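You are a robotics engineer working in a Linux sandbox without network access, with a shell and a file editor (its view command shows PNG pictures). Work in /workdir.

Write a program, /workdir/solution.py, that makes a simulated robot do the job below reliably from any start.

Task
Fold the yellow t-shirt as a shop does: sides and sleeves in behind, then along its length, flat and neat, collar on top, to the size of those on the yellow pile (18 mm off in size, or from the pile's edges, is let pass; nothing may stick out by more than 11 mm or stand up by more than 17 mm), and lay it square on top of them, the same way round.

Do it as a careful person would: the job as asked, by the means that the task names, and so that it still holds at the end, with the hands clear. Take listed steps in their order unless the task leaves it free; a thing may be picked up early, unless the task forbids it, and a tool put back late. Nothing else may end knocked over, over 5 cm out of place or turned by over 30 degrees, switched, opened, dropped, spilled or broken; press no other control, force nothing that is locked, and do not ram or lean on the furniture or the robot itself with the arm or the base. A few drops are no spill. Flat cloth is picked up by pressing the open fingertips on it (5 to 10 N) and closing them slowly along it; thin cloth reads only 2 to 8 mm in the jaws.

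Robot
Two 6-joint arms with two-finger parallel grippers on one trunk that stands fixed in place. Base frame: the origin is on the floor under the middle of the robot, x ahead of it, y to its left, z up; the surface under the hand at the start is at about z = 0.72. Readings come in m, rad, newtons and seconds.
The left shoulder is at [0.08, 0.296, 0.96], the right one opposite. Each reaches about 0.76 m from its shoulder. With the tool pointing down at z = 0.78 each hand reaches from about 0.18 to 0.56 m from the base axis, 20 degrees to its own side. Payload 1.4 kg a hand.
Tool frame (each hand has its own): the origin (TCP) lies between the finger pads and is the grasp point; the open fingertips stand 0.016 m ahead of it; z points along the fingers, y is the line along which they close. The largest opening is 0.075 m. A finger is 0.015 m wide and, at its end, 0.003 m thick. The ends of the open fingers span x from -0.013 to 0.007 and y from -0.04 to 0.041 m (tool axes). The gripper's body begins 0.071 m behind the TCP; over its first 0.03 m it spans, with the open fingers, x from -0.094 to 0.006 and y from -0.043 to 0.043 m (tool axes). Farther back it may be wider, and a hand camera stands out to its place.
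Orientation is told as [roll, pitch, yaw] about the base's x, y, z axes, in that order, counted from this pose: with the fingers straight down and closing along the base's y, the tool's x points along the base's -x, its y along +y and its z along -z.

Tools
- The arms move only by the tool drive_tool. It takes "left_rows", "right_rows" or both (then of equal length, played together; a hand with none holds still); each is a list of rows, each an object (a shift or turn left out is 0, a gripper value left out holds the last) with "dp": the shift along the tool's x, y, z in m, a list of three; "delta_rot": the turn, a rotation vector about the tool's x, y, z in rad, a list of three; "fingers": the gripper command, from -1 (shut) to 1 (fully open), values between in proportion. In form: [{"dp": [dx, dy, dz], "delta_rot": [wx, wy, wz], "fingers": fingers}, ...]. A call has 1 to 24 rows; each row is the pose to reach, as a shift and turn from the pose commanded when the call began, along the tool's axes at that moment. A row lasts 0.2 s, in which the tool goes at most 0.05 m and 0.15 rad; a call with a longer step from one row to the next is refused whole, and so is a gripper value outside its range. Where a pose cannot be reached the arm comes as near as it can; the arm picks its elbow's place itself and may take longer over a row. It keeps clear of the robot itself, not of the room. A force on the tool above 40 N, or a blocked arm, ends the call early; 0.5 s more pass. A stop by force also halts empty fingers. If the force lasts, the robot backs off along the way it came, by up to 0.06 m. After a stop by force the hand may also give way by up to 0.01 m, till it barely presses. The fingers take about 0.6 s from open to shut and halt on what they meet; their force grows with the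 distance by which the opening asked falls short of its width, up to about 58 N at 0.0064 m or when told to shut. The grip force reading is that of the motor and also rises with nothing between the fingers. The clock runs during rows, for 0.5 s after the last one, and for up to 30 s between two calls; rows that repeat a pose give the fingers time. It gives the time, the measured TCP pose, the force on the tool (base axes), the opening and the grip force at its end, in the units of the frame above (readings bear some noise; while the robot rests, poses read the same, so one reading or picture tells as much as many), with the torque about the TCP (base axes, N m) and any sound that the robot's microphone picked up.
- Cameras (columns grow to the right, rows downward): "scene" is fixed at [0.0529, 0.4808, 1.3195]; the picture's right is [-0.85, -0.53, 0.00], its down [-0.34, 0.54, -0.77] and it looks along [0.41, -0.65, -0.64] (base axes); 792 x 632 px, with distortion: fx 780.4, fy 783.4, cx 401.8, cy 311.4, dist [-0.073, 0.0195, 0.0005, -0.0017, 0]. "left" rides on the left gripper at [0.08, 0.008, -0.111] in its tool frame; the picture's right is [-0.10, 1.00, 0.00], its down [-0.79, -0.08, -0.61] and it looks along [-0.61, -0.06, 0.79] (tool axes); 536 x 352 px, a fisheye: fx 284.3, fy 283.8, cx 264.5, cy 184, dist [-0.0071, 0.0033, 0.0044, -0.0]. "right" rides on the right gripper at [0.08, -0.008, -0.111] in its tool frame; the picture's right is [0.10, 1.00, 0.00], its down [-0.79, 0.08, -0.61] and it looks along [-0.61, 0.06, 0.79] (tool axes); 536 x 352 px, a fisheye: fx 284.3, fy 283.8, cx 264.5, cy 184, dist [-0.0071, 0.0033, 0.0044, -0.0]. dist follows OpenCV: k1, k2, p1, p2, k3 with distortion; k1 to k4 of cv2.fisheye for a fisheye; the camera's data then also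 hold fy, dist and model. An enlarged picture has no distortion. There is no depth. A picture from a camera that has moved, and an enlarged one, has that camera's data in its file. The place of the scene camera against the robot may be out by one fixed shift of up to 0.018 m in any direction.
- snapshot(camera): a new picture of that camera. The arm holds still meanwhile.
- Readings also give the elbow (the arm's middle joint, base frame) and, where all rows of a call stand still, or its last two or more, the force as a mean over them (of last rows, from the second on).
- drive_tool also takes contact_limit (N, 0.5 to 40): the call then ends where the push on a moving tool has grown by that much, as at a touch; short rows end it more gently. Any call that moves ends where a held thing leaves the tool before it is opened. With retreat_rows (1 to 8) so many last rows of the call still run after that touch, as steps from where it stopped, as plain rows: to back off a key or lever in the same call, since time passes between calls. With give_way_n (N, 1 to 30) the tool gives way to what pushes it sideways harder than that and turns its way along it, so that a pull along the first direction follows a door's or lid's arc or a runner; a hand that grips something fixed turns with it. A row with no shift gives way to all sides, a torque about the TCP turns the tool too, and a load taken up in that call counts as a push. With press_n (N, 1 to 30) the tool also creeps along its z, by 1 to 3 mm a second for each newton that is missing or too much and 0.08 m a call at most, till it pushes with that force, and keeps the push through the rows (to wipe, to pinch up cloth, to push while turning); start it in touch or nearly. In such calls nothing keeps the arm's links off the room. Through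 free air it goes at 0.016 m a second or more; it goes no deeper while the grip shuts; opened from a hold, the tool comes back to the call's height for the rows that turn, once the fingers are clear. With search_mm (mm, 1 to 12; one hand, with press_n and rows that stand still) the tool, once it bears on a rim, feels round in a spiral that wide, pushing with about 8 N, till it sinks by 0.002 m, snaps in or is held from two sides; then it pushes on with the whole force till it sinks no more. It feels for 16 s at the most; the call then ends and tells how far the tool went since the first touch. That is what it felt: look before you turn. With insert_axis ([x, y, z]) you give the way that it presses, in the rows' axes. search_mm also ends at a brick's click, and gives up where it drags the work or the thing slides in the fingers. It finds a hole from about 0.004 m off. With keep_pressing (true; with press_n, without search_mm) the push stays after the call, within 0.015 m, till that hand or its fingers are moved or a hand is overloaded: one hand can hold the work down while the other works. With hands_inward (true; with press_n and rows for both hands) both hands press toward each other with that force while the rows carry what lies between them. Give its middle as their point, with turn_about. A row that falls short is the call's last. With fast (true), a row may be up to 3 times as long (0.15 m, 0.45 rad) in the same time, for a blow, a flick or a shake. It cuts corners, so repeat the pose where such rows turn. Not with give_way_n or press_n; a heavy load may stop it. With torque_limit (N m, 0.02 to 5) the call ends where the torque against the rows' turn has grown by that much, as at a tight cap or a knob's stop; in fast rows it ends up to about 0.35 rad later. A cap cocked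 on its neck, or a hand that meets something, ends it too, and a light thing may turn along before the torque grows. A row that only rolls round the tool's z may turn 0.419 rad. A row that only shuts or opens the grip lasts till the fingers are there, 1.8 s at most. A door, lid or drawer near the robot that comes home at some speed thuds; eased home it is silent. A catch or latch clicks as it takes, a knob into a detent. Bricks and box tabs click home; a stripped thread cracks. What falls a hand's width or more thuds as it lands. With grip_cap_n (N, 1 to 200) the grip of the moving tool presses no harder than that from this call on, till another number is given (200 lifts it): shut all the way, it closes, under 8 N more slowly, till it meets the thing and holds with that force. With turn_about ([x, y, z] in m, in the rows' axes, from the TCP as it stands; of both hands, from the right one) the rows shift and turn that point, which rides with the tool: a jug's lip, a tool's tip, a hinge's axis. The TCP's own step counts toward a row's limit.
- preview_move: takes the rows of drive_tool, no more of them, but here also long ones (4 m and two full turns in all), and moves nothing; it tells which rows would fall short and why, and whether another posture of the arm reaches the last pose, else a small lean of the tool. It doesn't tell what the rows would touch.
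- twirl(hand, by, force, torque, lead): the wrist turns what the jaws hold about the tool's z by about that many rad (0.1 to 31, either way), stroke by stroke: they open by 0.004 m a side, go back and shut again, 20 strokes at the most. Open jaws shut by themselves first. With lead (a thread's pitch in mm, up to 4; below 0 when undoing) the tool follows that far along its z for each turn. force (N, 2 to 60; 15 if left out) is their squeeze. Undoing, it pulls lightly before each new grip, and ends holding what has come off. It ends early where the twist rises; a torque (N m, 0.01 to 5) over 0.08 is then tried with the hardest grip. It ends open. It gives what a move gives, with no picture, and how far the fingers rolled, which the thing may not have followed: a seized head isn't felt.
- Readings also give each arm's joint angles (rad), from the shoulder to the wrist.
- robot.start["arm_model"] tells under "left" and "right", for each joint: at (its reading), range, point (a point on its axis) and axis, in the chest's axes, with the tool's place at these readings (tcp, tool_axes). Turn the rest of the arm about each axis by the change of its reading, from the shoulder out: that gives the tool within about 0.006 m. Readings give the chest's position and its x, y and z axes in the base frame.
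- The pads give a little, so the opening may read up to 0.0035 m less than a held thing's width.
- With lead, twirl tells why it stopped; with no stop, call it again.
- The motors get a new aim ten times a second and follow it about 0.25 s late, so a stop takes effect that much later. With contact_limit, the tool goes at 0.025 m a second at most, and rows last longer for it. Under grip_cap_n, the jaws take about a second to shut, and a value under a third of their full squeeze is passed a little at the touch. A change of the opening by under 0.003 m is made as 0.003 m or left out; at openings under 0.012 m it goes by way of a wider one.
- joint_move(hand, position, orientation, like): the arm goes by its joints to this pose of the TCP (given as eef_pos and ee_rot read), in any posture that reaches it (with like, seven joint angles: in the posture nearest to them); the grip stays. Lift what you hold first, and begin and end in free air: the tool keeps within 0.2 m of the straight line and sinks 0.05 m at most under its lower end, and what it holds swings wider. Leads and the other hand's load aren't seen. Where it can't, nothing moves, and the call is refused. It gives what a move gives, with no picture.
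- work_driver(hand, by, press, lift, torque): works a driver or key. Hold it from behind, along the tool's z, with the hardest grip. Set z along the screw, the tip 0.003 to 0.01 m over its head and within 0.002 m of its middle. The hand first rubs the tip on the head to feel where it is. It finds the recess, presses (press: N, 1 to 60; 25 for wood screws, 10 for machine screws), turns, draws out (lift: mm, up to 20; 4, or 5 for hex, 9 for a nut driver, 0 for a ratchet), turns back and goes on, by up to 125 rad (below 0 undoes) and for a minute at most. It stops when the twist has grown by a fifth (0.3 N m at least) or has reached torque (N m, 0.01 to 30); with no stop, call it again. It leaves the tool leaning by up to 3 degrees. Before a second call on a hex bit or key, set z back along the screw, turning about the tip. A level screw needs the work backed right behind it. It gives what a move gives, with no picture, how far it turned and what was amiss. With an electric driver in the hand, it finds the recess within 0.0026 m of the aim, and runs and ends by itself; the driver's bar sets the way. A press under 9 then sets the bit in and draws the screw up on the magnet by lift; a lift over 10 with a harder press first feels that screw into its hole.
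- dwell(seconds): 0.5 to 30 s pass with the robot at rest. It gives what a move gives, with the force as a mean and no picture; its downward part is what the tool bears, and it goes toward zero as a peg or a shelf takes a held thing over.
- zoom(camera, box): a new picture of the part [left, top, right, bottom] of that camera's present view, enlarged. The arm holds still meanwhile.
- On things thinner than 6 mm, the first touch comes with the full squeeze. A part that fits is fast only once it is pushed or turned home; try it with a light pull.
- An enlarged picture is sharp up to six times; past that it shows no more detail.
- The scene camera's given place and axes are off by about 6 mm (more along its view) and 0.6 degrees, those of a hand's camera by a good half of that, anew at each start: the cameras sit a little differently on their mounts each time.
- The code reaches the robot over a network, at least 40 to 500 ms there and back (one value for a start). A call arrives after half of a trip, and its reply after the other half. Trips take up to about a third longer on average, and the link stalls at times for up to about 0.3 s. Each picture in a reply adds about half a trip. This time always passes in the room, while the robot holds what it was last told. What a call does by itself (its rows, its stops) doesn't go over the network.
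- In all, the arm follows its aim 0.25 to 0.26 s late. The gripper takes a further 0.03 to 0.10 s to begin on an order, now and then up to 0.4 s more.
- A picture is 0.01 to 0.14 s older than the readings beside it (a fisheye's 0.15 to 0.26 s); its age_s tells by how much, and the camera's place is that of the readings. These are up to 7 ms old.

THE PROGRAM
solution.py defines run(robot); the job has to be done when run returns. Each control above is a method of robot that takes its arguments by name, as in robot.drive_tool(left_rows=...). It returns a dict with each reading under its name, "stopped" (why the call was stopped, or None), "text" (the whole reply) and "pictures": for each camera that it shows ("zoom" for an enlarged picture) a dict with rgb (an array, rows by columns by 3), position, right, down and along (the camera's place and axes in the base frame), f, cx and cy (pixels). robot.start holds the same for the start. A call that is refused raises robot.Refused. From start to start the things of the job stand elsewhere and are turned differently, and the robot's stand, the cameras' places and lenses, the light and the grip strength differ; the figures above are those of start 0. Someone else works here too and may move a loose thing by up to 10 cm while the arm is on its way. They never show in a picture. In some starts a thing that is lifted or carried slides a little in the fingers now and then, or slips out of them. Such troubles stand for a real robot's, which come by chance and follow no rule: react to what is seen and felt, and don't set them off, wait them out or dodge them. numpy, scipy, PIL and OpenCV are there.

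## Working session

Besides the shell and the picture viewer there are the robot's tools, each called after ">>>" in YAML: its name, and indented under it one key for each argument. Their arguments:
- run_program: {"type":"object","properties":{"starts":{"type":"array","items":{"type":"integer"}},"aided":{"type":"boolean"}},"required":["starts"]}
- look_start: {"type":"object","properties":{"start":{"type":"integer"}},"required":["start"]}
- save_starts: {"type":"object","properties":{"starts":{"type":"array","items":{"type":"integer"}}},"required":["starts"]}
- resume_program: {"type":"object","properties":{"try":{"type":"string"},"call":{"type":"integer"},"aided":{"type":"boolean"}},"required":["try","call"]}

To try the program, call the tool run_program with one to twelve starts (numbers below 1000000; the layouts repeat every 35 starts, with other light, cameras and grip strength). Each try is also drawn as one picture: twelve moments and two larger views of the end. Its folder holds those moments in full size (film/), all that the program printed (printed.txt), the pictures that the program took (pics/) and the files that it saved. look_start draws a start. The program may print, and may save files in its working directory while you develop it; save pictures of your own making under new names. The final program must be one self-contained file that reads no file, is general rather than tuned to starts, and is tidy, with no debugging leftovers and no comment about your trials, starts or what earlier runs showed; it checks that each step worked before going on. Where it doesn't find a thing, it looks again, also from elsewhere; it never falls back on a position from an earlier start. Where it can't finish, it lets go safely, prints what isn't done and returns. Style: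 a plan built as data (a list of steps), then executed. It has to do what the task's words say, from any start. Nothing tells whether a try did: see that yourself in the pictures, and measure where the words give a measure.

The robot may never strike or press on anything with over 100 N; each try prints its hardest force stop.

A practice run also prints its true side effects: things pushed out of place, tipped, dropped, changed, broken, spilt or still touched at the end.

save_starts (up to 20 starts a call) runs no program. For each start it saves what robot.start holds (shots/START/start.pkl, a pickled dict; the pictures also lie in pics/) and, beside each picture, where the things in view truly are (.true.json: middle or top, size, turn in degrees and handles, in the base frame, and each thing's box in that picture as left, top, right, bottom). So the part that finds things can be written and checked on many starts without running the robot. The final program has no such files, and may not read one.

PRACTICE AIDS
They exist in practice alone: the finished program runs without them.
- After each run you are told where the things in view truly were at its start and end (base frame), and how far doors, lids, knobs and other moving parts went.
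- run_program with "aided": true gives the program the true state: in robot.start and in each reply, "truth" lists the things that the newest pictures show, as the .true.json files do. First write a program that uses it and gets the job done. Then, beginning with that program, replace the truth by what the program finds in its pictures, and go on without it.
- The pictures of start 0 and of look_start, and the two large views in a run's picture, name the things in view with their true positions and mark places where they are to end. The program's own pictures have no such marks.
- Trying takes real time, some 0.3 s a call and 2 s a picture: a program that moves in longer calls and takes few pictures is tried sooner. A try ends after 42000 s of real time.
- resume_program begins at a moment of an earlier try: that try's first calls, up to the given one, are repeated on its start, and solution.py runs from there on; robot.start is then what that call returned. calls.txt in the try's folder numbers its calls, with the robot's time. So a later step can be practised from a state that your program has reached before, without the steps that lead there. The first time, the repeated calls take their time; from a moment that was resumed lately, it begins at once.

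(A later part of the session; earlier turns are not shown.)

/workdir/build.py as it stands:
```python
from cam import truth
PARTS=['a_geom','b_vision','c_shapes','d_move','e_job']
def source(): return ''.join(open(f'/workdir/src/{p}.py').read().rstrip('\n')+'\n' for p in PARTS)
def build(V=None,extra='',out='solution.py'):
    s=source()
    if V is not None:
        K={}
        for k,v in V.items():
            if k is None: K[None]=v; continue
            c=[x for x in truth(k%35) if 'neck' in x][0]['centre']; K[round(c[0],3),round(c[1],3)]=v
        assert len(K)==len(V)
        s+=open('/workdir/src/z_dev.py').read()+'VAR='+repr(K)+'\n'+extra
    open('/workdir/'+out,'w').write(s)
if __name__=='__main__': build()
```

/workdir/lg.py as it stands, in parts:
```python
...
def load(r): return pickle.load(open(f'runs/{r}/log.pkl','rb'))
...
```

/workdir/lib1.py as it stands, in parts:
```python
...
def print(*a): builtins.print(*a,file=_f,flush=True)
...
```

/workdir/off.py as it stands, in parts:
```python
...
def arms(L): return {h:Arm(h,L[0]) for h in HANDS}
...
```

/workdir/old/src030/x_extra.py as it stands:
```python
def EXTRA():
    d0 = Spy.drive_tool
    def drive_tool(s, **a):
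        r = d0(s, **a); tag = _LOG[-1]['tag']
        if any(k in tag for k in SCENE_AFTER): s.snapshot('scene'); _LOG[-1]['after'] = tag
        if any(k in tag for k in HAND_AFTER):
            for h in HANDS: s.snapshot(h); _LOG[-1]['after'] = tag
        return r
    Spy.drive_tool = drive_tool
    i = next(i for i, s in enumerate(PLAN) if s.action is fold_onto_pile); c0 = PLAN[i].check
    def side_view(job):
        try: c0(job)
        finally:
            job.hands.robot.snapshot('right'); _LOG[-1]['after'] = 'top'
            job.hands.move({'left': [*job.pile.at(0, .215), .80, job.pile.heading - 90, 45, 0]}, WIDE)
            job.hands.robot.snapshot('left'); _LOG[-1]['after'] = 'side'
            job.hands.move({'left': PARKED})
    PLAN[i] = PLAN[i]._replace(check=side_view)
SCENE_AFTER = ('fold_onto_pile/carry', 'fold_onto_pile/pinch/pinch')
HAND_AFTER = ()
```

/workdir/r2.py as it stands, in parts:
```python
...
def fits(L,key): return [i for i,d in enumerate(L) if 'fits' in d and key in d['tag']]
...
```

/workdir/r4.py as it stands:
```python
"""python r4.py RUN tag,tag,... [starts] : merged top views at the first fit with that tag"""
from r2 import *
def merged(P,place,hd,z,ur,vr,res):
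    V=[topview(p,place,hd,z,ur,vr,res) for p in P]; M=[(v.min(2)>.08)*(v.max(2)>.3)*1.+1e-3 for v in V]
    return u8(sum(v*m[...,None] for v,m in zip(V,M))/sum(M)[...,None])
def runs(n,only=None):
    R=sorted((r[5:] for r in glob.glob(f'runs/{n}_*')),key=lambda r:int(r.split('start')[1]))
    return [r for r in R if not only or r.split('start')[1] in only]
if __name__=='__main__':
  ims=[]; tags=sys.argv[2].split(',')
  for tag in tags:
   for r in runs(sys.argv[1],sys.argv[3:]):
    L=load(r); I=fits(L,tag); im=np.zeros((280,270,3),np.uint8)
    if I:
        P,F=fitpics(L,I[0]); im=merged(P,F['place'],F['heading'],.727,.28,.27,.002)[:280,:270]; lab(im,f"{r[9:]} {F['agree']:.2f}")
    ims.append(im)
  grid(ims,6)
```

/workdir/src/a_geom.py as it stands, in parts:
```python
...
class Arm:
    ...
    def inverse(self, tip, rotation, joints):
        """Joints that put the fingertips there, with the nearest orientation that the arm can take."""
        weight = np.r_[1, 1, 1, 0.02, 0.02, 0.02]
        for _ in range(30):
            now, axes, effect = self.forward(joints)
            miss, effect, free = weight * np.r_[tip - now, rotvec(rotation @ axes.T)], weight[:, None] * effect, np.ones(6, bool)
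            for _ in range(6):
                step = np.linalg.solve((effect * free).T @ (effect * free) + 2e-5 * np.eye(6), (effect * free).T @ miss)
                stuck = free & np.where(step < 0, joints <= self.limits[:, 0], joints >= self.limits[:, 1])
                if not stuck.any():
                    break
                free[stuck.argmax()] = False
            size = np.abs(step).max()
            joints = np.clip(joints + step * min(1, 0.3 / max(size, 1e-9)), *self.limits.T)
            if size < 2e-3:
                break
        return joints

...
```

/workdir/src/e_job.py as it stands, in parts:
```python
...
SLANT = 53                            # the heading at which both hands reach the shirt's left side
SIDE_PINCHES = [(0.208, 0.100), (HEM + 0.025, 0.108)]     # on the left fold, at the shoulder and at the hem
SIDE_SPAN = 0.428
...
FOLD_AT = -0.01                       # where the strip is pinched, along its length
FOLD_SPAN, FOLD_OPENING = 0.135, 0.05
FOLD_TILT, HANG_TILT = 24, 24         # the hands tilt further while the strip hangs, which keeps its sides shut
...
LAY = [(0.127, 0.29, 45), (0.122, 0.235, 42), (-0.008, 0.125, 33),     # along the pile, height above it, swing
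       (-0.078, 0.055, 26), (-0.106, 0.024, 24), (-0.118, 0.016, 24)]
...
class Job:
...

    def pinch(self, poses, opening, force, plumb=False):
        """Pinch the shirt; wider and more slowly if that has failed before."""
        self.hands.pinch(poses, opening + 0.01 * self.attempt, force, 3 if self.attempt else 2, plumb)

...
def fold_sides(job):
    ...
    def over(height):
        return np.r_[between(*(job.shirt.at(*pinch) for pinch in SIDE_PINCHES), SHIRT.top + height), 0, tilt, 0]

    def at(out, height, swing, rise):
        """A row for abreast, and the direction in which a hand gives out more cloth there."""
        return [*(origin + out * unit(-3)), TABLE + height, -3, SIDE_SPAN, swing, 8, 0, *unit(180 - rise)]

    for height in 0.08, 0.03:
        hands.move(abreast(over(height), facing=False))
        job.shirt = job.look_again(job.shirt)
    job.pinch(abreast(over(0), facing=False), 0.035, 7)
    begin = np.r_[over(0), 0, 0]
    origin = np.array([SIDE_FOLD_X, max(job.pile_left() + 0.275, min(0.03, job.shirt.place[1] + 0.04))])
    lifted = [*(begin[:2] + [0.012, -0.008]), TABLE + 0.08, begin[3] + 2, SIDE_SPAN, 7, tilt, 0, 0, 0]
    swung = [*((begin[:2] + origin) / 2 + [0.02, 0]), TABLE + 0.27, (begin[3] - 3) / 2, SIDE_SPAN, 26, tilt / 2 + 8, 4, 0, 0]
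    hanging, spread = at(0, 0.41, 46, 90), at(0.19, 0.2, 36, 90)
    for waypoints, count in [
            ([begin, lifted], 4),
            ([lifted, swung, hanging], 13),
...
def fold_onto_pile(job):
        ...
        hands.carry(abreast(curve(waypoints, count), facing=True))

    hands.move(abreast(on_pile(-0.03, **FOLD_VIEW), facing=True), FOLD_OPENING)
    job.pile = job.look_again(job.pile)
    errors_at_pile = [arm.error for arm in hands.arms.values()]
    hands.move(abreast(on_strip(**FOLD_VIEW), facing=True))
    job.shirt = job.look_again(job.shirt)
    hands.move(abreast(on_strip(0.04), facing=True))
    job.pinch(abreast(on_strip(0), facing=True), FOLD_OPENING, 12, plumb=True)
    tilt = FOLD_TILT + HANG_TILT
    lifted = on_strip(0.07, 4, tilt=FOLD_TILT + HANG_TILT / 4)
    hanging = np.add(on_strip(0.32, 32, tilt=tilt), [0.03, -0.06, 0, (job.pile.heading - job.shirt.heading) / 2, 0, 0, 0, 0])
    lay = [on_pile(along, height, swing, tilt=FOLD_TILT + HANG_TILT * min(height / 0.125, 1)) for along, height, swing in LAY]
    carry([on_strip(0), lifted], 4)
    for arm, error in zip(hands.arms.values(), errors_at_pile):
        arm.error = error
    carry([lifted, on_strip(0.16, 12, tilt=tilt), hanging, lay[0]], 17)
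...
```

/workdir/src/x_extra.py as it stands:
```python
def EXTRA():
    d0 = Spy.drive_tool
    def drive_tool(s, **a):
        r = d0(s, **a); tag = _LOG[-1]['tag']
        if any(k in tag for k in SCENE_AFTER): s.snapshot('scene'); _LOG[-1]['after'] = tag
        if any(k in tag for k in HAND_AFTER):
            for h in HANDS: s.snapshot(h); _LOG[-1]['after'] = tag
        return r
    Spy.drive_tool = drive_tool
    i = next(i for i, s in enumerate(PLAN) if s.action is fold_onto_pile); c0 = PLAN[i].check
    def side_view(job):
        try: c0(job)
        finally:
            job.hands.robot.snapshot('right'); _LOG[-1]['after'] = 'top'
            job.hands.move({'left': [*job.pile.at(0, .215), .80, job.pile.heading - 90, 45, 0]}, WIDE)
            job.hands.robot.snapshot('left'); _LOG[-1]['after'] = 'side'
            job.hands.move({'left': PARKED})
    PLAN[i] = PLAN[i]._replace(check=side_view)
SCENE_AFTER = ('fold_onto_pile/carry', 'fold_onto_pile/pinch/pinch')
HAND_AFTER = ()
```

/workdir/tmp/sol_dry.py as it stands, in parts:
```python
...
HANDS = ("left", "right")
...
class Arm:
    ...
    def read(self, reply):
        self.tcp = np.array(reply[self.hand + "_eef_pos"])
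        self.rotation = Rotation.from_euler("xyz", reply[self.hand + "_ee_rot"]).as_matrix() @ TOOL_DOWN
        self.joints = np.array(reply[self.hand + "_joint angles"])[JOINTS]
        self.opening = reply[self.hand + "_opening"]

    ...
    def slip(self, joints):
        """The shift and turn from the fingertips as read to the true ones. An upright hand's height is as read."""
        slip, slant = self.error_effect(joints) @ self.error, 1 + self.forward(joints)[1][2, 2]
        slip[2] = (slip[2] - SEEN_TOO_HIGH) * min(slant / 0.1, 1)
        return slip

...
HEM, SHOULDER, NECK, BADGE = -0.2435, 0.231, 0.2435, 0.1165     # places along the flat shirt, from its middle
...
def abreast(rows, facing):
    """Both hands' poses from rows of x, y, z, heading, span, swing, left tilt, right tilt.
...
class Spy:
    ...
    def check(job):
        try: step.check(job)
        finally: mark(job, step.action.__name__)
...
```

```bash
cd /workdir; cat > r27.py <<'EOF'
from r4 import *
for r in sys.argv[1:]:
    L=load(r); A=arms(L); a=A['right']
    for i,d in enumerate(L):
        for F in d.get('fits',[]):
            e=dict(F['errors']).get('right')
            if e is not None: a.error=e; print('   fit',i,F['shape'],np.degrees(e[:6]).round(1),(e[6:]*1e3).round())
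        if 'return_pile' in d['tag'] and 'args' in d and 'right_rows' in d['args']:
            a.read(d); print(i,d['tag'][12:40],np.degrees(a.joints).round(),(a.slip(a.joints)[:3]*1e3).round(),np.round(d['right_aim'],3),((np.array(d['right_tip'])-d['right_aim'][:3])*1e3).round())
EOF
python r27.py 033_start648 030_start648 | cut -c1-190 | head -70
```

```text
   fit 6 FLAT [-0.7  0.1  0.2  4.2  1.5  1.6] [ 2. -1.  3.]
   fit 8 PILE [-0.7  0.1  0.1  5.5  0.8  1.5] [ 2. -0.  9.]
48 push_pile/move/follow/follow [ 41.  58.  43.  79.  99. -43.] [-13. -23.   1.] [  0.4  -0.1   0.9  82.5 -15.    0. ] [15. 13. -5.]
49 push_pile/move/follow/follow [ 41.  64.  58.  70.  99. -43.] [-13. -22.   4.] [  0.4  -0.1   0.8  82.5 -15.    0. ] [-23. -20.   8.]
50 push_pile/move/follow/follow [ 40.  55.  73.  63.  99. -43.] [-13. -21.   4.] [  0.4  -0.1   0.8  82.5 -15.    0. ] [-47. -41.  16.]
51 push_pile/follow/follow [ 20.  52.  82.  53.  99. -43.] [-20. -15.   2.] [  0.4  -0.2   0.8  61.5 -15.    0. ] [ 1.  1. -1.]
52 push_pile/follow/follow [ 24.  50.  52.  80.  98. -39.] [-19. -17.   1.] [  0.4  -0.2   0.9  61.5 -15.    0. ] [17.  8. -6.]
53 find_pile/find/move/follow/f [ 17.  40.  61.  81.  92. -19.] [-21. -14.   0.] [  0.3  -0.3   1.  -33.    0.    0. ] [120.  67. -72.]
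54 find_pile/find/move/follow/f [ 17.  45.  55.  81.  92. -17.] [-21. -14.   0.] [  0.3  -0.3   1.  -33.    0.    0. ] [140.  78. -87.]
55 push_pile/move/follow/follow [ 27.  41.  71.  82.  93. -27.] [-17. -16.   5.] [  0.4  -0.2   0.9  61.5 -15.    0. ] [-24. -13.  16.]
56 push_pile/move/follow/follow [ 30.  40.  75.  81.  95. -33.] [-16. -17.   6.] [  0.4  -0.2   0.9  61.5 -15.    0. ] [-32. -10.  14.]
57 push_pile/move/follow/follow [ 31.  31.  85.  79.  95. -32.] [-16. -17.   6.] [  0.4  -0.2   0.9  61.5 -15.    0. ] [-64. -22.  30.]
58 push_pile/move/follow/follow [ 30.  50.  84.  54.  97. -32.] [-17. -18.   2.] [  0.4  -0.2   0.8  61.5 -15.    0. ] [0. 3. 0.]
59 push_pile/follow/follow [ 20.  13. 132.  38. 103. -64.] [-21. -14.   2.] [  0.3  -0.3   0.8  82.5 -15.    0. ] [-0. -0.  0.]
60 push_pile/follow/follow [ 27.   5. 106.  74. 102. -57.] [-19. -16.   2.] [  0.3  -0.3   0.9  82.5 -15.    0. ] [1. 0. 1.]
61 find_pile/find/move/follow/f [-24.   0.  98.  78.  89. -15.] [-23.   6.   0.] [  0.3  -0.4   1.  -12.    0.    0. ] [-0. -0. -2.]
   fit 6 FLAT [-0.7  0.1  0.2  4.2  1.5  1.4] [ 2. -1.  3.]
   fit 8 PILE [-0.7  0.1  0.1  5.5  1.1  1.3] [ 2. -0.  9.]
   fit 12 SHIRT [-0.7  0.1  0.2  4.3  1.8  1.3] [ 2. -0.  3.]
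   fit 20 SHIRT [-0.8  0.1  0.2  3.9  2.3  1.6] [ 2. -2.  3.]
   fit 24 SHIRT [-0.7  0.1  0.2  4.5  1.1  1.9] [ 2. -1.  4.]
   fit 27 SHIRT [-0.7  0.1  0.2  4.4  1.2  1.6] [ 1. -1.  4.]
   fit 38 STRIP [-0.7  0.2  0.3  5.3  1.2  1.3] [ 2. -0.  1.]
   fit 47 STRIP [-0.8  0.   0.1  5.1  1.5  1.6] [ 2. -2.  7.]
   fit 50 PILE [-0.7  0.1  0.1  5.5  0.9  1.3] [ 2. -0.  9.]
   fit 52 PILE [-0.7  0.1  0.1  4.6  0.5  1.3] [ 2. -0.  5.]
   fit 59 PILE [-0.7  0.1  0.1  5.5  0.9  1.3] [ 2. -0.  8.]
   fit 63 PILE [-0.6  0.1  0.2  3.2  1.7  1.3] [4. 5. 0.]
   fit 66 STRIP [-0.8  0.2  0.2  5.   1.7  1.8] [ 4. -1.  2.]
   fit 85 ON_PILE [-0.7  0.1  0.2  3.7  0.3  1.3] [ 2. -0. -0.]
92 push_pile/move/follow [ 42.  58.  42.  79. 100. -46.] [ -8. -18.  -1.] [  0.4  -0.1   0.9  86.2 -15.    0. ] [18. 17. -4.]
93 push_pile/move/follow [ 42.  66.  61.  66. 100. -46.] [ -9. -17.  -0.] [  0.4  -0.1   0.7  86.2 -15.    0. ] [-29. -26.   3.]
94 push_pile/move/follow [ 42.  56.  80.  57. 100. -46.] [ -9. -17.  -0.] [  0.4  -0.1   0.7  86.2 -15.    0. ] [-56. -49.   8.]
97 find_pile/find/move/follow [16. 15. 81. 80. 89. 22.] [-14.  -9.  -0.] [ 0.3 -0.2  1.  -8.3  0.   0. ] [-0.  1. -0.]
   fit 98 ON_PILE [-0.7  0.1  0.2  4.2  1.   1.3] [ 2. -0.  2.]
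99 push_pile/move/follow [ 43.  49.  58.  78. 100. -47.] [ -8. -20.   0.] [  0.4  -0.1   0.9  90.  -15.    0. ] [ 1. -1.  3.]
100 push_pile/move/follow [ 43.  60.  71.  55. 100. -47.] [ -9. -20.   0.] [  0.4  -0.1   0.7  90.  -15.    0. ] [ 0. -1. -1.]
101 push_pile/follow [ 22.  52.  87.  47.  99. -47.] [-15. -15.   0.] [  0.4  -0.2   0.7  67.5 -15.    0. ] [ 2.  4. -0.]
102 push_pile/follow [ 26.  48.  61.  78. 100. -43.] [-13. -16.   0.] [  0.4  -0.2   0.9  67.5 -15.    0. ] [ 1. -2. -3.]
103 find_pile/find/move/follow [-1.  0. 97. 78. 89. 23.] [-18.  -5.  -0.] [  0.3  -0.3   1.  -27.    0.    0. ] [-2.  1.  1.]
   fit 104 ON_PILE [-0.7  0.2  0.3  4.9 -0.   1.4] [ 2. -0. -1.]
105 push_pile/move/follow [ 25.  50.  58.  77. 101. -48.] [-18. -14.  -1.] [  0.5  -0.2   0.9  72.4 -15.    0. ] [-0. -0.  1.]
106 push_pile/move/follow [ 25.  60.  70.  55. 101. -48.] [-19. -15.  -1.] [  0.5  -0.2   0.7  72.4 -15.    0. ] [1. 1. 1.]
107 push_pile/follow [ 12.  55.  81.  49. 101. -49.] [-22.  -9.  -1.] [  0.4  -0.3   0.7  58.9 -15.    0. ] [ 1. -1. -0.]
108 push_pile/follow [ 15.  51.  54.  79. 101. -45.] [-20. -11.  -1.] [  0.5  -0.3   0.9  58.9 -15.    0. ] [5. 1. 0.]
109 find_pile/find/move/follow [-12.   6.  91.  80.  89.  21.] [-21.   2.  -0.] [  0.3  -0.3   1.  -35.6   0.    0. ] [-2. -2.  2.]
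   fit 110 ON_PILE [-0.7  0.1  0.2  4.1  1.   1.3] [ 2. -0.  4.]
111 push_pile/move/follow [ 26.  34.  84.  69.  98. -35.] [-13. -14.   1.] [  0.4  -0.2   0.9  59.9 -15.    0. ] [0. 0. 1.]
112 push_pile/move/follow [ 26.  48.  94.  46.  98. -35.] [-13. -15.   1.] [  0.4  -0.2   0.7  59.9 -15.    0. ] [0. 1. 1.]
113 push_pile/follow [ 21.  27. 135.  19. 102. -61.] [-16. -13.   0.] [  0.3  -0.3   0.7  80.9 -15.    0. ] [10.  7.  3.]
114 push_pile/follow [ 28.  13. 115.  59. 102. -54.] [-13. -14.   1.] [  0.3  -0.3   0.9  80.9 -15.    0. ] [-5. -4. -6.]
115 find_pile/find/move/follow [-24.   1.  96.  78.  89. -12.] [-18.   3.   0.] [  0.3  -0.4   1.  -13.6   0.    0. ] [ 2. -1. -1.]
   fit 116 ON_PILE [-0.7  0.1  0.3  4.4  0.8  1.3] [ 2. -0.  0.]
119 find_pile/find/move/follow [-22.   9.  88.  79.  89.  -9.] [-20.   3.  -0.] [  0.3  -0.4   1.  -14.8   0.    0. ] [ 0. -1. -0.]
   fit 120 ON_PILE [-0.7  0.1  0.2  4.6  0.8  1.3] [ 2. -0.  1.]
```

```bash
cd /workdir; cat > r28.py <<'EOF'
"""calls that end far from their aim, and the joints there"""
from r4 import *
import collections
C=collections.Counter(); top=[]
for n in sys.argv[1:]:
  for r in runs(n):
    L=load(r); A=arms(L); E0={hh:np.mean([e for g,e in L[fits(L,'survey')[0]]['fits'][-1]['errors'] if g==hh],0) for hh in HANDS}
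    for h in HANDS:
      a=A[h]; mx=[]
      for i,d in enumerate(L):
        if 'args' in d and h+'_rows' in d['args'] and 'press_n' not in d['args']:
            a.read(d); off=(np.array(d[h+'_tip'])-d[h+'_aim'][:3])*1e3; n_rows=len(d['args'][h+'_rows']); mx.append(np.degrees(a.joints[3]))
            if np.linalg.norm(off)>12 and n_rows<24: print(r,h,i,d['tag'][:42],off.round(),np.degrees(a.joints).round(),'err',np.degrees(E0[h][3:6]).round(1),d[h+'_force'])
      top.append((round(np.degrees(E0[h][3]),1),round(max(mx),1)))
print(sorted(top)); print(np.degrees(np.array(L[0]['arm_model']['right']['range'])).round())
EOF
python r28.py 028 030 | cut -c1-900
```

```text
028_start3 right 72 fold_onto_pile/carry/carry/follow [ -3.  -2. -11.] [ 40.  44.  87.  24.  66. -46.] err [1.7 2.5 1.2] [-0.1, 2.3, -0.6]
028_start3 right 78 fold_onto_pile/carry/carry/follow [17. -0.  7.] [ -12.   -9.  163.    6.   51. -109.] err [1.7 2.5 1.2] [1.1, 0.1, 4.9]
028_start3 right 80 fold_onto_pile/release/follow [-11.  -1.  -9.] [ -10.  -22.  151.   38.   55. -105.] err [1.7 2.5 1.2] [-0.4, 0.4, -2.5]
028_start4 right 55 fetch_pile/slide/move/follow [10.  4. -7.] [ 14.  23. 105.  47.  91.  30.] err [ 1.6 -0.7 -0.8] [1.2, 0.7, -1.9]
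028_start4 right 72 fold_onto_pile/carry/carry/follow [ -4.  -4. -12.] [ 40.  45.  83.  30.  72. -47.] err [ 1.6 -0.7 -0.8] [1.2, 1.6, -1.3]
028_start5 left 78 fold_onto_pile/carry/carry/follow [13. -8. 16.] [ 65.  31. 118. -16.  82. -42.] err [ 3.   2.7 -3.8] [3.0, 1.0, 4.4]
028_start5 left 80 fold_onto_pile/release/follow [-11.   6. -15.] [ 65.  23. 110.   7.  78. -40.] err [ 3.   2.7 -3.8] [-0.4, -0.9, -1.6]
028_start5 right 55 fetch_pile/slide/move/follow [12.  6. -7.] [ 14.  22. 107.  45.  92.  32.] err [ 2.  -3.1 -2.5] [0.8, -0.2, -1.4]
028_start5 right 72 fold_onto_pile/carry/carry/follow [ -5.  -7. -14.] [ 41.  45.  85.  23.  71. -43.] err [ 2.  -3.1 -2.5] [2.6, 1.6, -1.4]
028_start5 right 78 fold_onto_pile/carry/carry/follow [10. -0.  7.] [ 10. -28. 171.   7.  70. -67.] err [ 2.  -3.1 -2.5] [0.8, -1.7, 3.1]
028_start7 right 72 fold_onto_pile/carry/carry/follow [ -5.  -4. -11.] [ 42.  47.  81.  30.  69. -47.] err [ 0.2  0.6 -0.1] [4.7, 3.4, -1.1]
028_start8 right 72 fold_onto_pile/carry/carry/follow [ -4.  -4. -11.] [ 39.  43.  87.  29.  69. -47.] err [-0.7  0.4 -0.2] [-0.5, 1.5, -1.9]
028_start9 left 78 fold_onto_pile/carry/carry/follow [11. -4. 10.] [ 67.  43.  93.   4. 103. -29.] err [ 0.5 -0.7  2. ] [1.5, 1.1, 3.4]
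028_start9 left 80 fold_onto_pile/release/follow [ -8.   4. -12.] [ 68.  38.  84.  22.  99. -28.] err [ 0.5 -0.7  2. ] [0.4, 0.8, -2.2]
028_start9 right 72 fold_onto_pile/carry/carry/follow [ -4.  -4. -12.] [ 39.  45.  83.  30.  67. -46.] err [-1.2  0.8 -1.4] [0.2, 1.1, -1.2]
028_start13 left 78 fold_onto_pile/carry/carry/follow [11. -9. 13.] [ 67.  31. 118. -15.  85. -43.] err [1.2 1.7 0.7] [2.4, -0.9, 3.9]
028_start13 left 80 fold_onto_pile/release/follow [ -5.   5. -11.] [ 67.  23. 109.   7.  82. -41.] err [1.2 1.7 0.7] [-0.1, 0.2, -1.1]
028_start13 right 72 fold_onto_pile/carry/carry/follow [ -4.  -7. -14.] [ 40.  43.  90.  21.  66. -44.] err [-1.5  1.   0.4] [0.1, 0.3, -1.8]
028_start16 right 17 turn_shirt/turn/slide/move/follow [  1.  -3. -12.] [29. 68. 41. 67. 91. 18.] err [-3.1 -0.7 -2.1] [1.5, 0.2, -0.4]
028_start16 right 55 fetch_pile/slide/move/follow [10.  6. -9.] [ 14.  23. 106.  51.  89.  21.] err [-3.1 -0.7 -2.1] [0.3, 0.4, -0.4]
028_start16 right 72 fold_onto_pile/carry/carry/follow [ -5.  -4. -11.] [ 41.  47.  78.  37.  73. -46.] err [-3.1 -0.7 -2.1] [-0.1, -0.3, -2.4]
028_start26 left 78 fold_onto_pile/carry/carry/follow [15. -5. 16.] [ 67.  41.  99.  -5. 103. -28.] err [ 3.3 -1.9 -0. ] [1.4, 3.5, 5.5]
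028_start26 left 80 fold_onto_pile/release/follow [ -9.   4. -15.] [ 67.  35.  91.  15.  98. -26.] err [ 3.3 -1.9 -0. ] [-0.1, 1.5, -1.8]
028_start26 right 72 fold_onto_pile/carry/carry/follow [ -6.  -6. -14.] [ 39.  46.  85.  23.  64. -49.] err [ 3.1  1.  -1.3] [3.7, 4.4, -1.6]
028_start26 right 78 fold_onto_pile/carry/carry/follow [14.  1.  9.] [ -13.    3.  152.    8.   51. -112.] err [ 3.1  1.  -1.3] [2.2, 0.0, 3.8]
028_start26 right 80 fold_onto_pile/release/follow [-11.   1.  -8.] [ -13.  -10.  143.   36.   53. -110.] err [ 3.1  1.  -1.3] [0.5, 0.8, -1.5]
028_start29 right 72 fold_onto_pile/carry/carry/follow [ -3.  -6. -13.] [ 37.  42.  91.  24.  65. -46.] err [-3.2  0.8 -0.3] [2.5, 1.8, -0.3]
028_start30 right 72 fold_onto_pile/carry/carry/follow [ -4.  -7. -13.] [ 40.  45.  86.  24.  68. -42.] err [ 0.  -0.5 -2.3] [2.4, 2.2, -0.4]
028_start34 right 17 turn_shirt/turn/slide/move/follow [10.  2. -8.] [27. 66. 44. 68. 90. 14.] err [-1.8  1.6 -0.2] [1.8, 0.6, -0.9]
028_start34 right 55 fetch_pile/slide/move/follow [11.  3. -8.] [ 14.  23. 105.  50.  88.  30.] err [-1.8  1.6 -0.2] [-2.1, 0.2, -1.0]
028_start34 right 72 fold_onto_pile/carry/carry/follow [ -2.  -5. -12.] [ 36.  42.  89.  28.  63. -54.] err [-1.8  1.6 -0.2] [3.9, 2.8, -1.3]
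030_start422 right 74 fold_onto_pile/carry/carry/follow [ -5.  -4. -12.] [ 42.  45.  84.  28.  72. -46.] err [ 0.  -0.2  1.6] [2.9, 2.8, -0.9]
030_start461 right 57 fetch_pile/slide/move/follow [  3.   8. -10.] [14. 38. 83. 59. 91.  8.] err [-0.5 -2.7 -0.2] [-2.9, -0.7, -1.3]
030_start461 right 74 fold_onto_pile/carry/carry/follow [ -5.  -5. -11.] [ 38.  42.  88.  31.  70. -51.] err [-0.5 -2.7 -0.2] [2.1, 2.2, -0.8]
030_start500 left 80 fold_onto_pile/carry/carry/follow [11. -6. 10.] [ 74.  37. 102.   3. 104. -28.] err [ 0.6 -0.5  2. ] [1.5, 2.0, 3.3]
030_start500 right 74 fold_onto_pile/carry/carry/follow [ -5.  -5. -11.] [ 40.  45.  82.  33.  72. -44.] err [-2.2  0.8 -0.6] [2.2, 1.7, -1.6]
030_start537 left 80 fold_onto_pile/carry/carry/follow [12. -4. 13.] [ 72.  37. 102.   2. 103. -28.] err [ 1.2 -0.7 -0.3] [2.2, 3.4, 4.4]
030_start537 left 82 fold_onto_pile/release/follow [ -8.   4. -12.] [ 72.  31.  94.  21.  98. -26.] err [ 1.2 -0.7 -0.3] [-0.2, -0.4, -2.3]
030_start537 right 17 turn_shirt/turn/slide/move/follow [10.  0. -9.] [11. 55. 65. 60. 89.  0.] err [-2.   1.  -2.1] [-0.3, -0.4, -1.2]
030_start537 right 74 fold_onto_pile/carry/carry/follow [ -4.  -4. -11.] [ 40.  47.  80.  34.  71. -45.] err [-2.   1.  -2.1] [2.3, 1.7, -1.2]
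030_start574 left 80 fold_onto_pile/carry/carry/follow [ 17. -10.  17.] [ 70.  32. 113.  -8.  96. -47.] err [ 1.7 -1.7  5.8] [3.2, 0.1, 5.1]
030_start574 left 82 fold_onto_pile/release/follow [-12.   9. -17.] [ 70.  26. 103.  16.  90. -45.] err [ 1.7 -1.7  5.8] [0.0, -0.4, -2.6]
030_start574 right 17 turn_shirt/turn/slide/move/follow [ 9.  2. -8.] [25. 65. 45. 67. 89. 11.] err [-0.  1. -0.] [3.5, 0.6, 0.3]
030_start574 right 57 fetch_pile/slide/move/follow [10.  6. -7.] [ 14.  24. 104.  50.  89.  27.] err [-0.  1. -0.] [0.5, -0.9, 0.1]
030_start574 right 74 fold_onto_pile/carry/carry/follow [ -5.  -5. -12.] [ 41.  48.  78.  34.  69. -46.] err [-0.  1. -0.] [2.0, 1.1, -3.0]
030_start610 right 57 fetch_pile/slide/move/follow [ 9.  5. -6.] [ 14.  24. 104.  49.  89.  25.] err [ 1.7  0.4 -1.3] [-0.7, -0.5, -1.0]
030_start610 right 74 fold_onto_pile/carry/carry/follow [ -4.  -4. -11.] [ 40.  44.  85.  27.  71. -43.] err [ 1.7  0.4 -1.3] [3.4, 3.8, -1.4]
030_start610 right 80 fold_onto_pile/carry/carry/follow [12. -2.  5.] [ -1. -27. 171.  10.  65. -83.] err [ 1.7  0.4 -1.3] [1.5, -1.4, 2.7]
030_start648 right 17 turn_shirt/turn/slide/move/follow [12.  0. -5.] [21. 59. 55. 58. 89.  5.] err [4.3 1.  1.3] [-2.8, -1.9, 0.4]
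030_start648 right 74 fold_onto_pile/carry/carry/follow [ -2.  -5. -11.] [ 42.  44.  87.  22.  69. -48.] err [4.3 1.  1.3] [2.9, 2.0, -1.8]
030_start648 right 80 fold_onto_pile/carry/carry/follow [23. -3. 13.] [  6. -23. 171.  -2.  69. -77.] err [4.3 1.  1.3] [-3.2, -1.3, 11.8]
030_start648 right 82 fold_onto_pile/release/follow [-14.   1. -12.] [  6. -39. 159.  30.  69. -74.] err [4.3 1.  1.3] [0.4, -0.1, -1.1]
030_start648 right 92 return_pile/push_pile/move/follow [18. 17. -4.] [ 42.  58.  42.  79. 100. -46.] err [4.3 1.  1.3] [-0.1, -1.0, -1.4]
030_start648 right 93 return_pile/push_pile/move/follow [-29. -26.   3.] [ 42.  66.  61.  66. 100. -46.] err [4.3 1.  1.3] [1.3, 1.6, -2.3]
030_start648 right 94 return_pile/push_pile/move/follow [-56. -49.   8.] [ 42.  56.  80.  57. 100. -46.] err [4.3 1.  1.3] [3.6, 3.8, -3.3]
030_start648 right 113 return_pile/push_pile/follow [10.  7.  3.] [ 21.  27. 135.  19. 102. -61.] err [4.3 1.  1.3] [4.6, 12.8, 25.8]
030_start686 right 17 turn_shirt/turn/slide/move/follow [10.  1. -9.] [26. 65. 46. 69. 91. 13.] err [-2.4  0.1 -0.6] [4.1, 0.8, -0.2]
030_start724 left 80 fold_onto_pile/carry/carry/follow [ 15. -11.  14.] [ 66.  33. 111.  -9.  89. -39.] err [ 3.9  2.3 -3.6] [0.9, 3.8, 5.5]
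030_start724 left 82 fold_onto_pile/release/follow [ -9.  10. -13.] [ 66.  26. 103.  14.  85. -37.] err [ 3.9  2.3 -3.6] [1.9, -4.0, -0.3]
030_start724 right 57 fetch_pile/slide/move/follow [ 9.  7. -6.] [ 13.  23. 105.  46.  90.  27.] err [ 2.3 -1.  -1.8] [0.2, -0.8, -0.9]
030_start724 right 74 fold_onto_pile/carry/carry/follow [ -2.  -5. -12.] [ 41.  48.  78.  30.  71. -48.] err [ 2.3 -1.  -1.8] [1.0, 1.9, -2.1]
030_start724 right 80 fold_onto_pile/carry/carry/follow [16. -2.  9.] [  3. -26. 171.   4.  70. -76.] err [ 2.3 -1.  -1.8] [-2.2, -1.3, 4.2]
030_start760 left 80 fold_onto_pile/carry/carry/follow [ 8. -3. 10.] [ 67.  32. 110.  -1.  93. -38.] err [ 0.7  0.  -0.7] [-0.7, 2.8, 2.0]
030_start760 right 57 fetch_pile/slide/move/follow [ 8.  6. -6.] [ 15.  23. 105.  46.  90.  22.] err [ 2.5 -0.6  1.3] [4.0, 2.2, -0.8]
030_start760 right 74 fold_onto_pile/carry/carry/follow [ -6.  -4. -14.] [ 42.  46.  83.  26.  72. -47.] err [ 2.5 -0.6  1.3] [-0.3, -0.1, -2.3]
030_start760 right 80 fold_onto_pile/carry/carry/follow [17.  2.  9.] [  3. -25. 171.   3.  67. -83.] err [ 2.5 -0.6  1.3] [0.2, -0.2, 5.4]
030_start760 right 82 fold_onto_pile/release/follow [-14.   1.  -9.] [  6. -43. 160.  35.  69. -78.] err [ 2.5 -0.6  1.3] [-0.2, -2.0, -2.3]
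030_start801 right 17 turn_shirt/turn/slide/move/follow [ 8.  2. -9.] [27. 65. 45. 64. 90. 15.] err [-0.3 -0.4 -0.8] [-2.0, -1.8, -1.9]
030_start801 right 74 fold_onto_pile/carry/carry/follow [ -5.  -2. -14.] [ 40.  48.  77.  34.  70. -48.] err [-0.3 -0.4 -0.8] [4.1, 4.0, -1.8]
030_start837 right 57 fetch_pile/slide/move/follow [10.  6. -6.] [ 15.  24. 104.  49.  89.  28.] err [0.7 1.  1.8] [-2.2, -1.0, -1.4]
030_start837 right 74 fold_onto_pile/carry/carry/follow [ -3.  -5. -10.] [ 40.  44.  85.  28.  71. -47.] err [0.7 1.  1.8] [1.9, 1.4, -0.1]
030_start837 right 80 fold_onto_pile/carry/carry/follow [10.  2.  6.] [ 16. -28. 171.   6.  76. -66.] err [0.7 1.  1.8] [0.4, -1.7, 5.4]
[(np.float64(-3.3), np.float64(80.1)), (np.float64(-3.2), np.float64(84.4)), (np.float64(-3.1), np.float64(84.2)), (np.float64(-3.0), np.float64(79.1)), (np.float64(-2.5), np.float64(79.5)), (np.float64(-2.4), np.float64(84.4)), (np.float64(-2.3), np.float64(83.8)), (np.float64(-2.2), np.float64(84.1)), (np.float64(-2.1), np.float64(81.2)), (np.float64(-2.0), np.float64(84.4)), (np.float64(-1.8), np.float64(84.2)), (np.float64(-1.5), np.float64(85.1)), (np.float64(-1.2), np.float64(84.6)), (np.float64(-0.7), np.float64(78.1)), (np.float64(-0.7), np.float64(78.6)), (np.float64(-0.7), np.float64(84.1)), (np.float64(-0.6), np.float64(79.8)), (np.float64(-0.5), np.float64(84.2)), (np.float64(-0.3), np.float64(78.1)), (np.float64(-0.3), np.float64(83.5)), (np.float64(-0.2), np.float64(78.1)), (np.float64(-0.0), np.float64(84.4)), (np.float64(0.0), np.float64(84.5)), (np.float64(0.0), np.float
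[[-148.  173.]
 [ -88.  118.]
 [   0.    0.]
 [   2.  175.]
 [ -88.   88.]
 [   2.  178.]
 [-118.  118.]]
```

```bash
cd /workdir; cat > r29.py <<'EOF'
from r4 import *
rows=[]
for n in sys.argv[1:]:
  for r in runs(n):
    L=load(r); A=arms(L); E0={hh:np.mean([e for g,e in L[fits(L,'survey')[0]]['fits'][-1]['errors'] if g==hh],0) for hh in HANDS}
    for h in HANDS:
      a=A[h]; best=None
      for i,d in enumerate(L):
        if 'args' in d and h+'_rows' in d['args'] and 'press_n' not in d['args']:
            a.read(d); off=(np.array(d[h+'_tip'])-d[h+'_aim'][:3])*1e3; q=np.degrees(a.joints[3])
            if best is None or q>best[1]: best=(float(np.degrees(E0[h][3])),float(q),float(np.linalg.norm(off)),r[9:],h[0],d['tag'][:25])
      rows.append(best)
for b in sorted(rows):
    if b[0]>0.9: print('%.1f %.1f off %.0f'%b[:3],*b[3:])
EOF
python r29.py 028 030
```

```text
1.2 78.0 off 0 537 l survey/move/follow
1.2 78.3 off 2 13 l survey/move/follow
1.6 84.3 off 1 4 r return_pile/push_pile/mov
1.7 78.2 off 1 574 l survey/move/follow
1.7 83.3 off 1 610 r return_pile/push_pile/mov
1.7 85.2 off 4 3 r pile_is_seen/find_pile/fi
2.0 84.2 off 1 5 r let_go/release/follow
2.3 83.2 off 2 724 r return_pile/push_pile/mov
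2.5 80.3 off 2 760 r return_pile/find_pile/fin
2.6 78.0 off 2 16 l survey/move/follow
3.0 84.5 off 2 5 l let_go/release/follow
3.1 83.9 off 1 26 r side_view/shirt_is_on_pil
3.3 78.0 off 1 26 l survey/move/follow
3.9 78.4 off 1 724 l survey/move/follow
4.3 79.9 off 4 648 r return_pile/find_pile/fin
```

```bash
cd /workdir; for s in 574 648 760; do grep -B4 "fold_onto_pile/release/follow/follow" runs/033_start$s/log.txt | grep -v PREV | cut -c1-150; done
python - <<'EOF'
p='/workdir/src/a_geom.py'; s=open(p).read()
s=s.replace('''        weight = np.r_[1, 1, 1, 0.02, 0.02, 0.02]
''','''        weight = np.r_[1, 1, 1, 0.02, 0.02, 0.02]
        low, high = self.limits.T - [np.minimum(self.usual_error[:6], 0), np.maximum(self.usual_error[:6], 0)]
''')
s=s.replace("joints <= self.limits[:, 0], joints >= self.limits[:, 1])","joints <= low, joints >= high)").replace("*self.limits.T)","low, high)")
open(p,'w').write(s)
EOF
sed -n '/def inverse/,/return joints/p' src/a_geom.py
```

```text
43 fold_onto_pile/carry/carry/follow/follow 10 t=103.5 real=329 
      l [ 0.277  -0.1266  0.7955] off [-0.5 -1.2  1.5] F [0.0, 0.5, 1.6] 0.0045
      r [ 0.2498 -0.2582  0.8098] off [ 0.4 -0.8 -0.2] F [1.8, -1.0, 0.0] 0.0031
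44 fold_onto_pile/release/follow/follow 5 t=105.1 real=333 
43 fold_onto_pile/carry/carry/follow/follow 10 t=126.2 real=382 
      l [ 0.2767 -0.1267  0.7964] off [-0.8 -1.3  2.4] F [-0.1, -0.8, 1.7] 0.0046
      r [ 0.2505 -0.258   0.81  ] off [ 1.1 -0.6 -0. ] F [1.8, -0.4, 0.3] 0.0046
44 fold_onto_pile/release/follow/follow 5 t=128.4 real=388 
43 fold_onto_pile/carry/carry/follow/follow 10 t=106.3 real=328 
      l [ 0.2739 -0.1339  0.7974] off [ 0.8 -3.3  3.4] F [0.7, -1.0, 0.7] 0.0049
      r [ 0.2522 -0.2643  0.8112] off [ 0.1 -0.4  1.2] F [2.9, -0.7, 0.7] 0.0032
44 fold_onto_pile/release/follow/follow 5 t=108.0 real=331 
    def inverse(self, tip, rotation, joints):
        """Joints that put the fingertips there, with the nearest orientation that the arm can take."""
        weight = np.r_[1, 1, 1, 0.02, 0.02, 0.02]
        low, high = self.limits.T - [np.minimum(self.usual_error[:6], 0), np.maximum(self.usual_error[:6], 0)]
        for _ in range(30):
            now, axes, effect = self.forward(joints)
            miss, effect, free = weight * np.r_[tip - now, rotvec(rotation @ axes.T)], weight[:, None] * effect, np.ones(6, bool)
            for _ in range(6):
                step = np.linalg.solve((effect * free).T @ (effect * free) + 2e-5 * np.eye(6), (effect * free).T @ miss)
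                stuck = free & np.where(step < 0, joints <= low, joints >= high)
                if not stuck.any():
                    break
                free[stuck.argmax()] = False
            size = np.abs(step).max()
            joints = np.clip(joints + step * min(1, 0.3 / max(size, 1e-9)), low, high)
            if size < 2e-3:
                break
        return joints
```

```bash
cd /workdir; python - <<'EOF'
p='/workdir/src/e_job.py'; s=open(p).read()
s=s.replace('''    def pinch(self, poses, opening, force, plumb=False):
        """Pinch the shirt; wider and more slowly if that has failed before."""
        self.hands.pinch(poses, opening + 0.01 * self.attempt, force, 3 if self.attempt else 2, plumb)''','''    def pinch(self, poses, opening, force, stages, plumb=False):
        """Pinch the shirt; wider and more slowly if that has failed before."""
        self.hands.pinch(poses, opening + 0.007 * self.attempt, force, stages + self.attempt, plumb)''')
s=s.replace("job.pinch(abreast(over(0), facing=False), 0.035, 7)","job.pinch(abreast(over(0), facing=False), 0.035, 7, 2)")
s=s.replace("FOLD_OPENING, 12, plumb=True)","FOLD_OPENING, 12, FOLD_STAGES, plumb=True)")
s=s.replace("FOLD_SPAN, FOLD_OPENING = 0.135, 0.05","FOLD_SPAN, FOLD_OPENING, FOLD_STAGES = 0.135, 0.05, 2")
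s=s.replace("[(0.208, 0.100), (HEM + 0.025, 0.108)]","[(0.208, 0.098), (HEM + 0.025, 0.109)]")
open(p,'w').write(s)
EOF
cat > mk18.py <<'EOF'
from build import *
import sys
LAY6=[(0.127, 0.285, 45), (0.122, 0.23, 42), (-0.005, 0.123, 33),(-0.073, 0.055, 26), (-0.101, 0.024, 24), (-0.113, 0.016, 24)]
V={s:dict(FOLD_OPENING=.06,LAY=LAY6) for s in (461,610,801,422,537,686)}
V.update({s:dict(FOLD_STAGES=4) for s in (574,760,837,500,648,724)})
if sys.argv[1:]==['dry']:
    import d3; d3.check(V)
else: build(V,open('src/x_extra.py').read()); print(sorted(V))
EOF
python mk18.py dry | tail -13; python mk18.py; rm -rf old/src034; cp -r src old/src034
```

```text
[422, 461, 500, 537, 574, 610, 648, 686, 724, 760, 801, 837]
Traceback (most recent call last):
  File "/workdir/mk18.py", line 7, in <module>
    import d3; d3.check(V)
               ~~~~~~~~^^^
  File "/workdir/d3.py", line 7, in check
    with contextlib.redirect_stdout(f): dry.dry(s,'/workdir/tmp/sol_dry.py')
                                        ~~~~~~~^^^^^^^^^^^^^^^^^^^^^^^^^^^^^
  File "/workdir/dry.py", line 6, in dry
    T=truth(start); os.chdir('/workdir/tmp'); G={}; exec(open(path).read(),G); R0=G['TOOL_DOWN']
  File "/workdir/cam.py", line 31, in truth
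    for t in json.load(open(f'shots/{s}/pics/000_{c}.true.json'))['things']: seen[(t['name'],tuple(t['centre']))]=t
                       ~~~~^^^^^^^^^^^^^^^^^^^^^^^^^^^^^^^^^^^^^
FileNotFoundError: [Errno 2] No such file or directory: 'shots/461/pics/000_scene.true.json'
```

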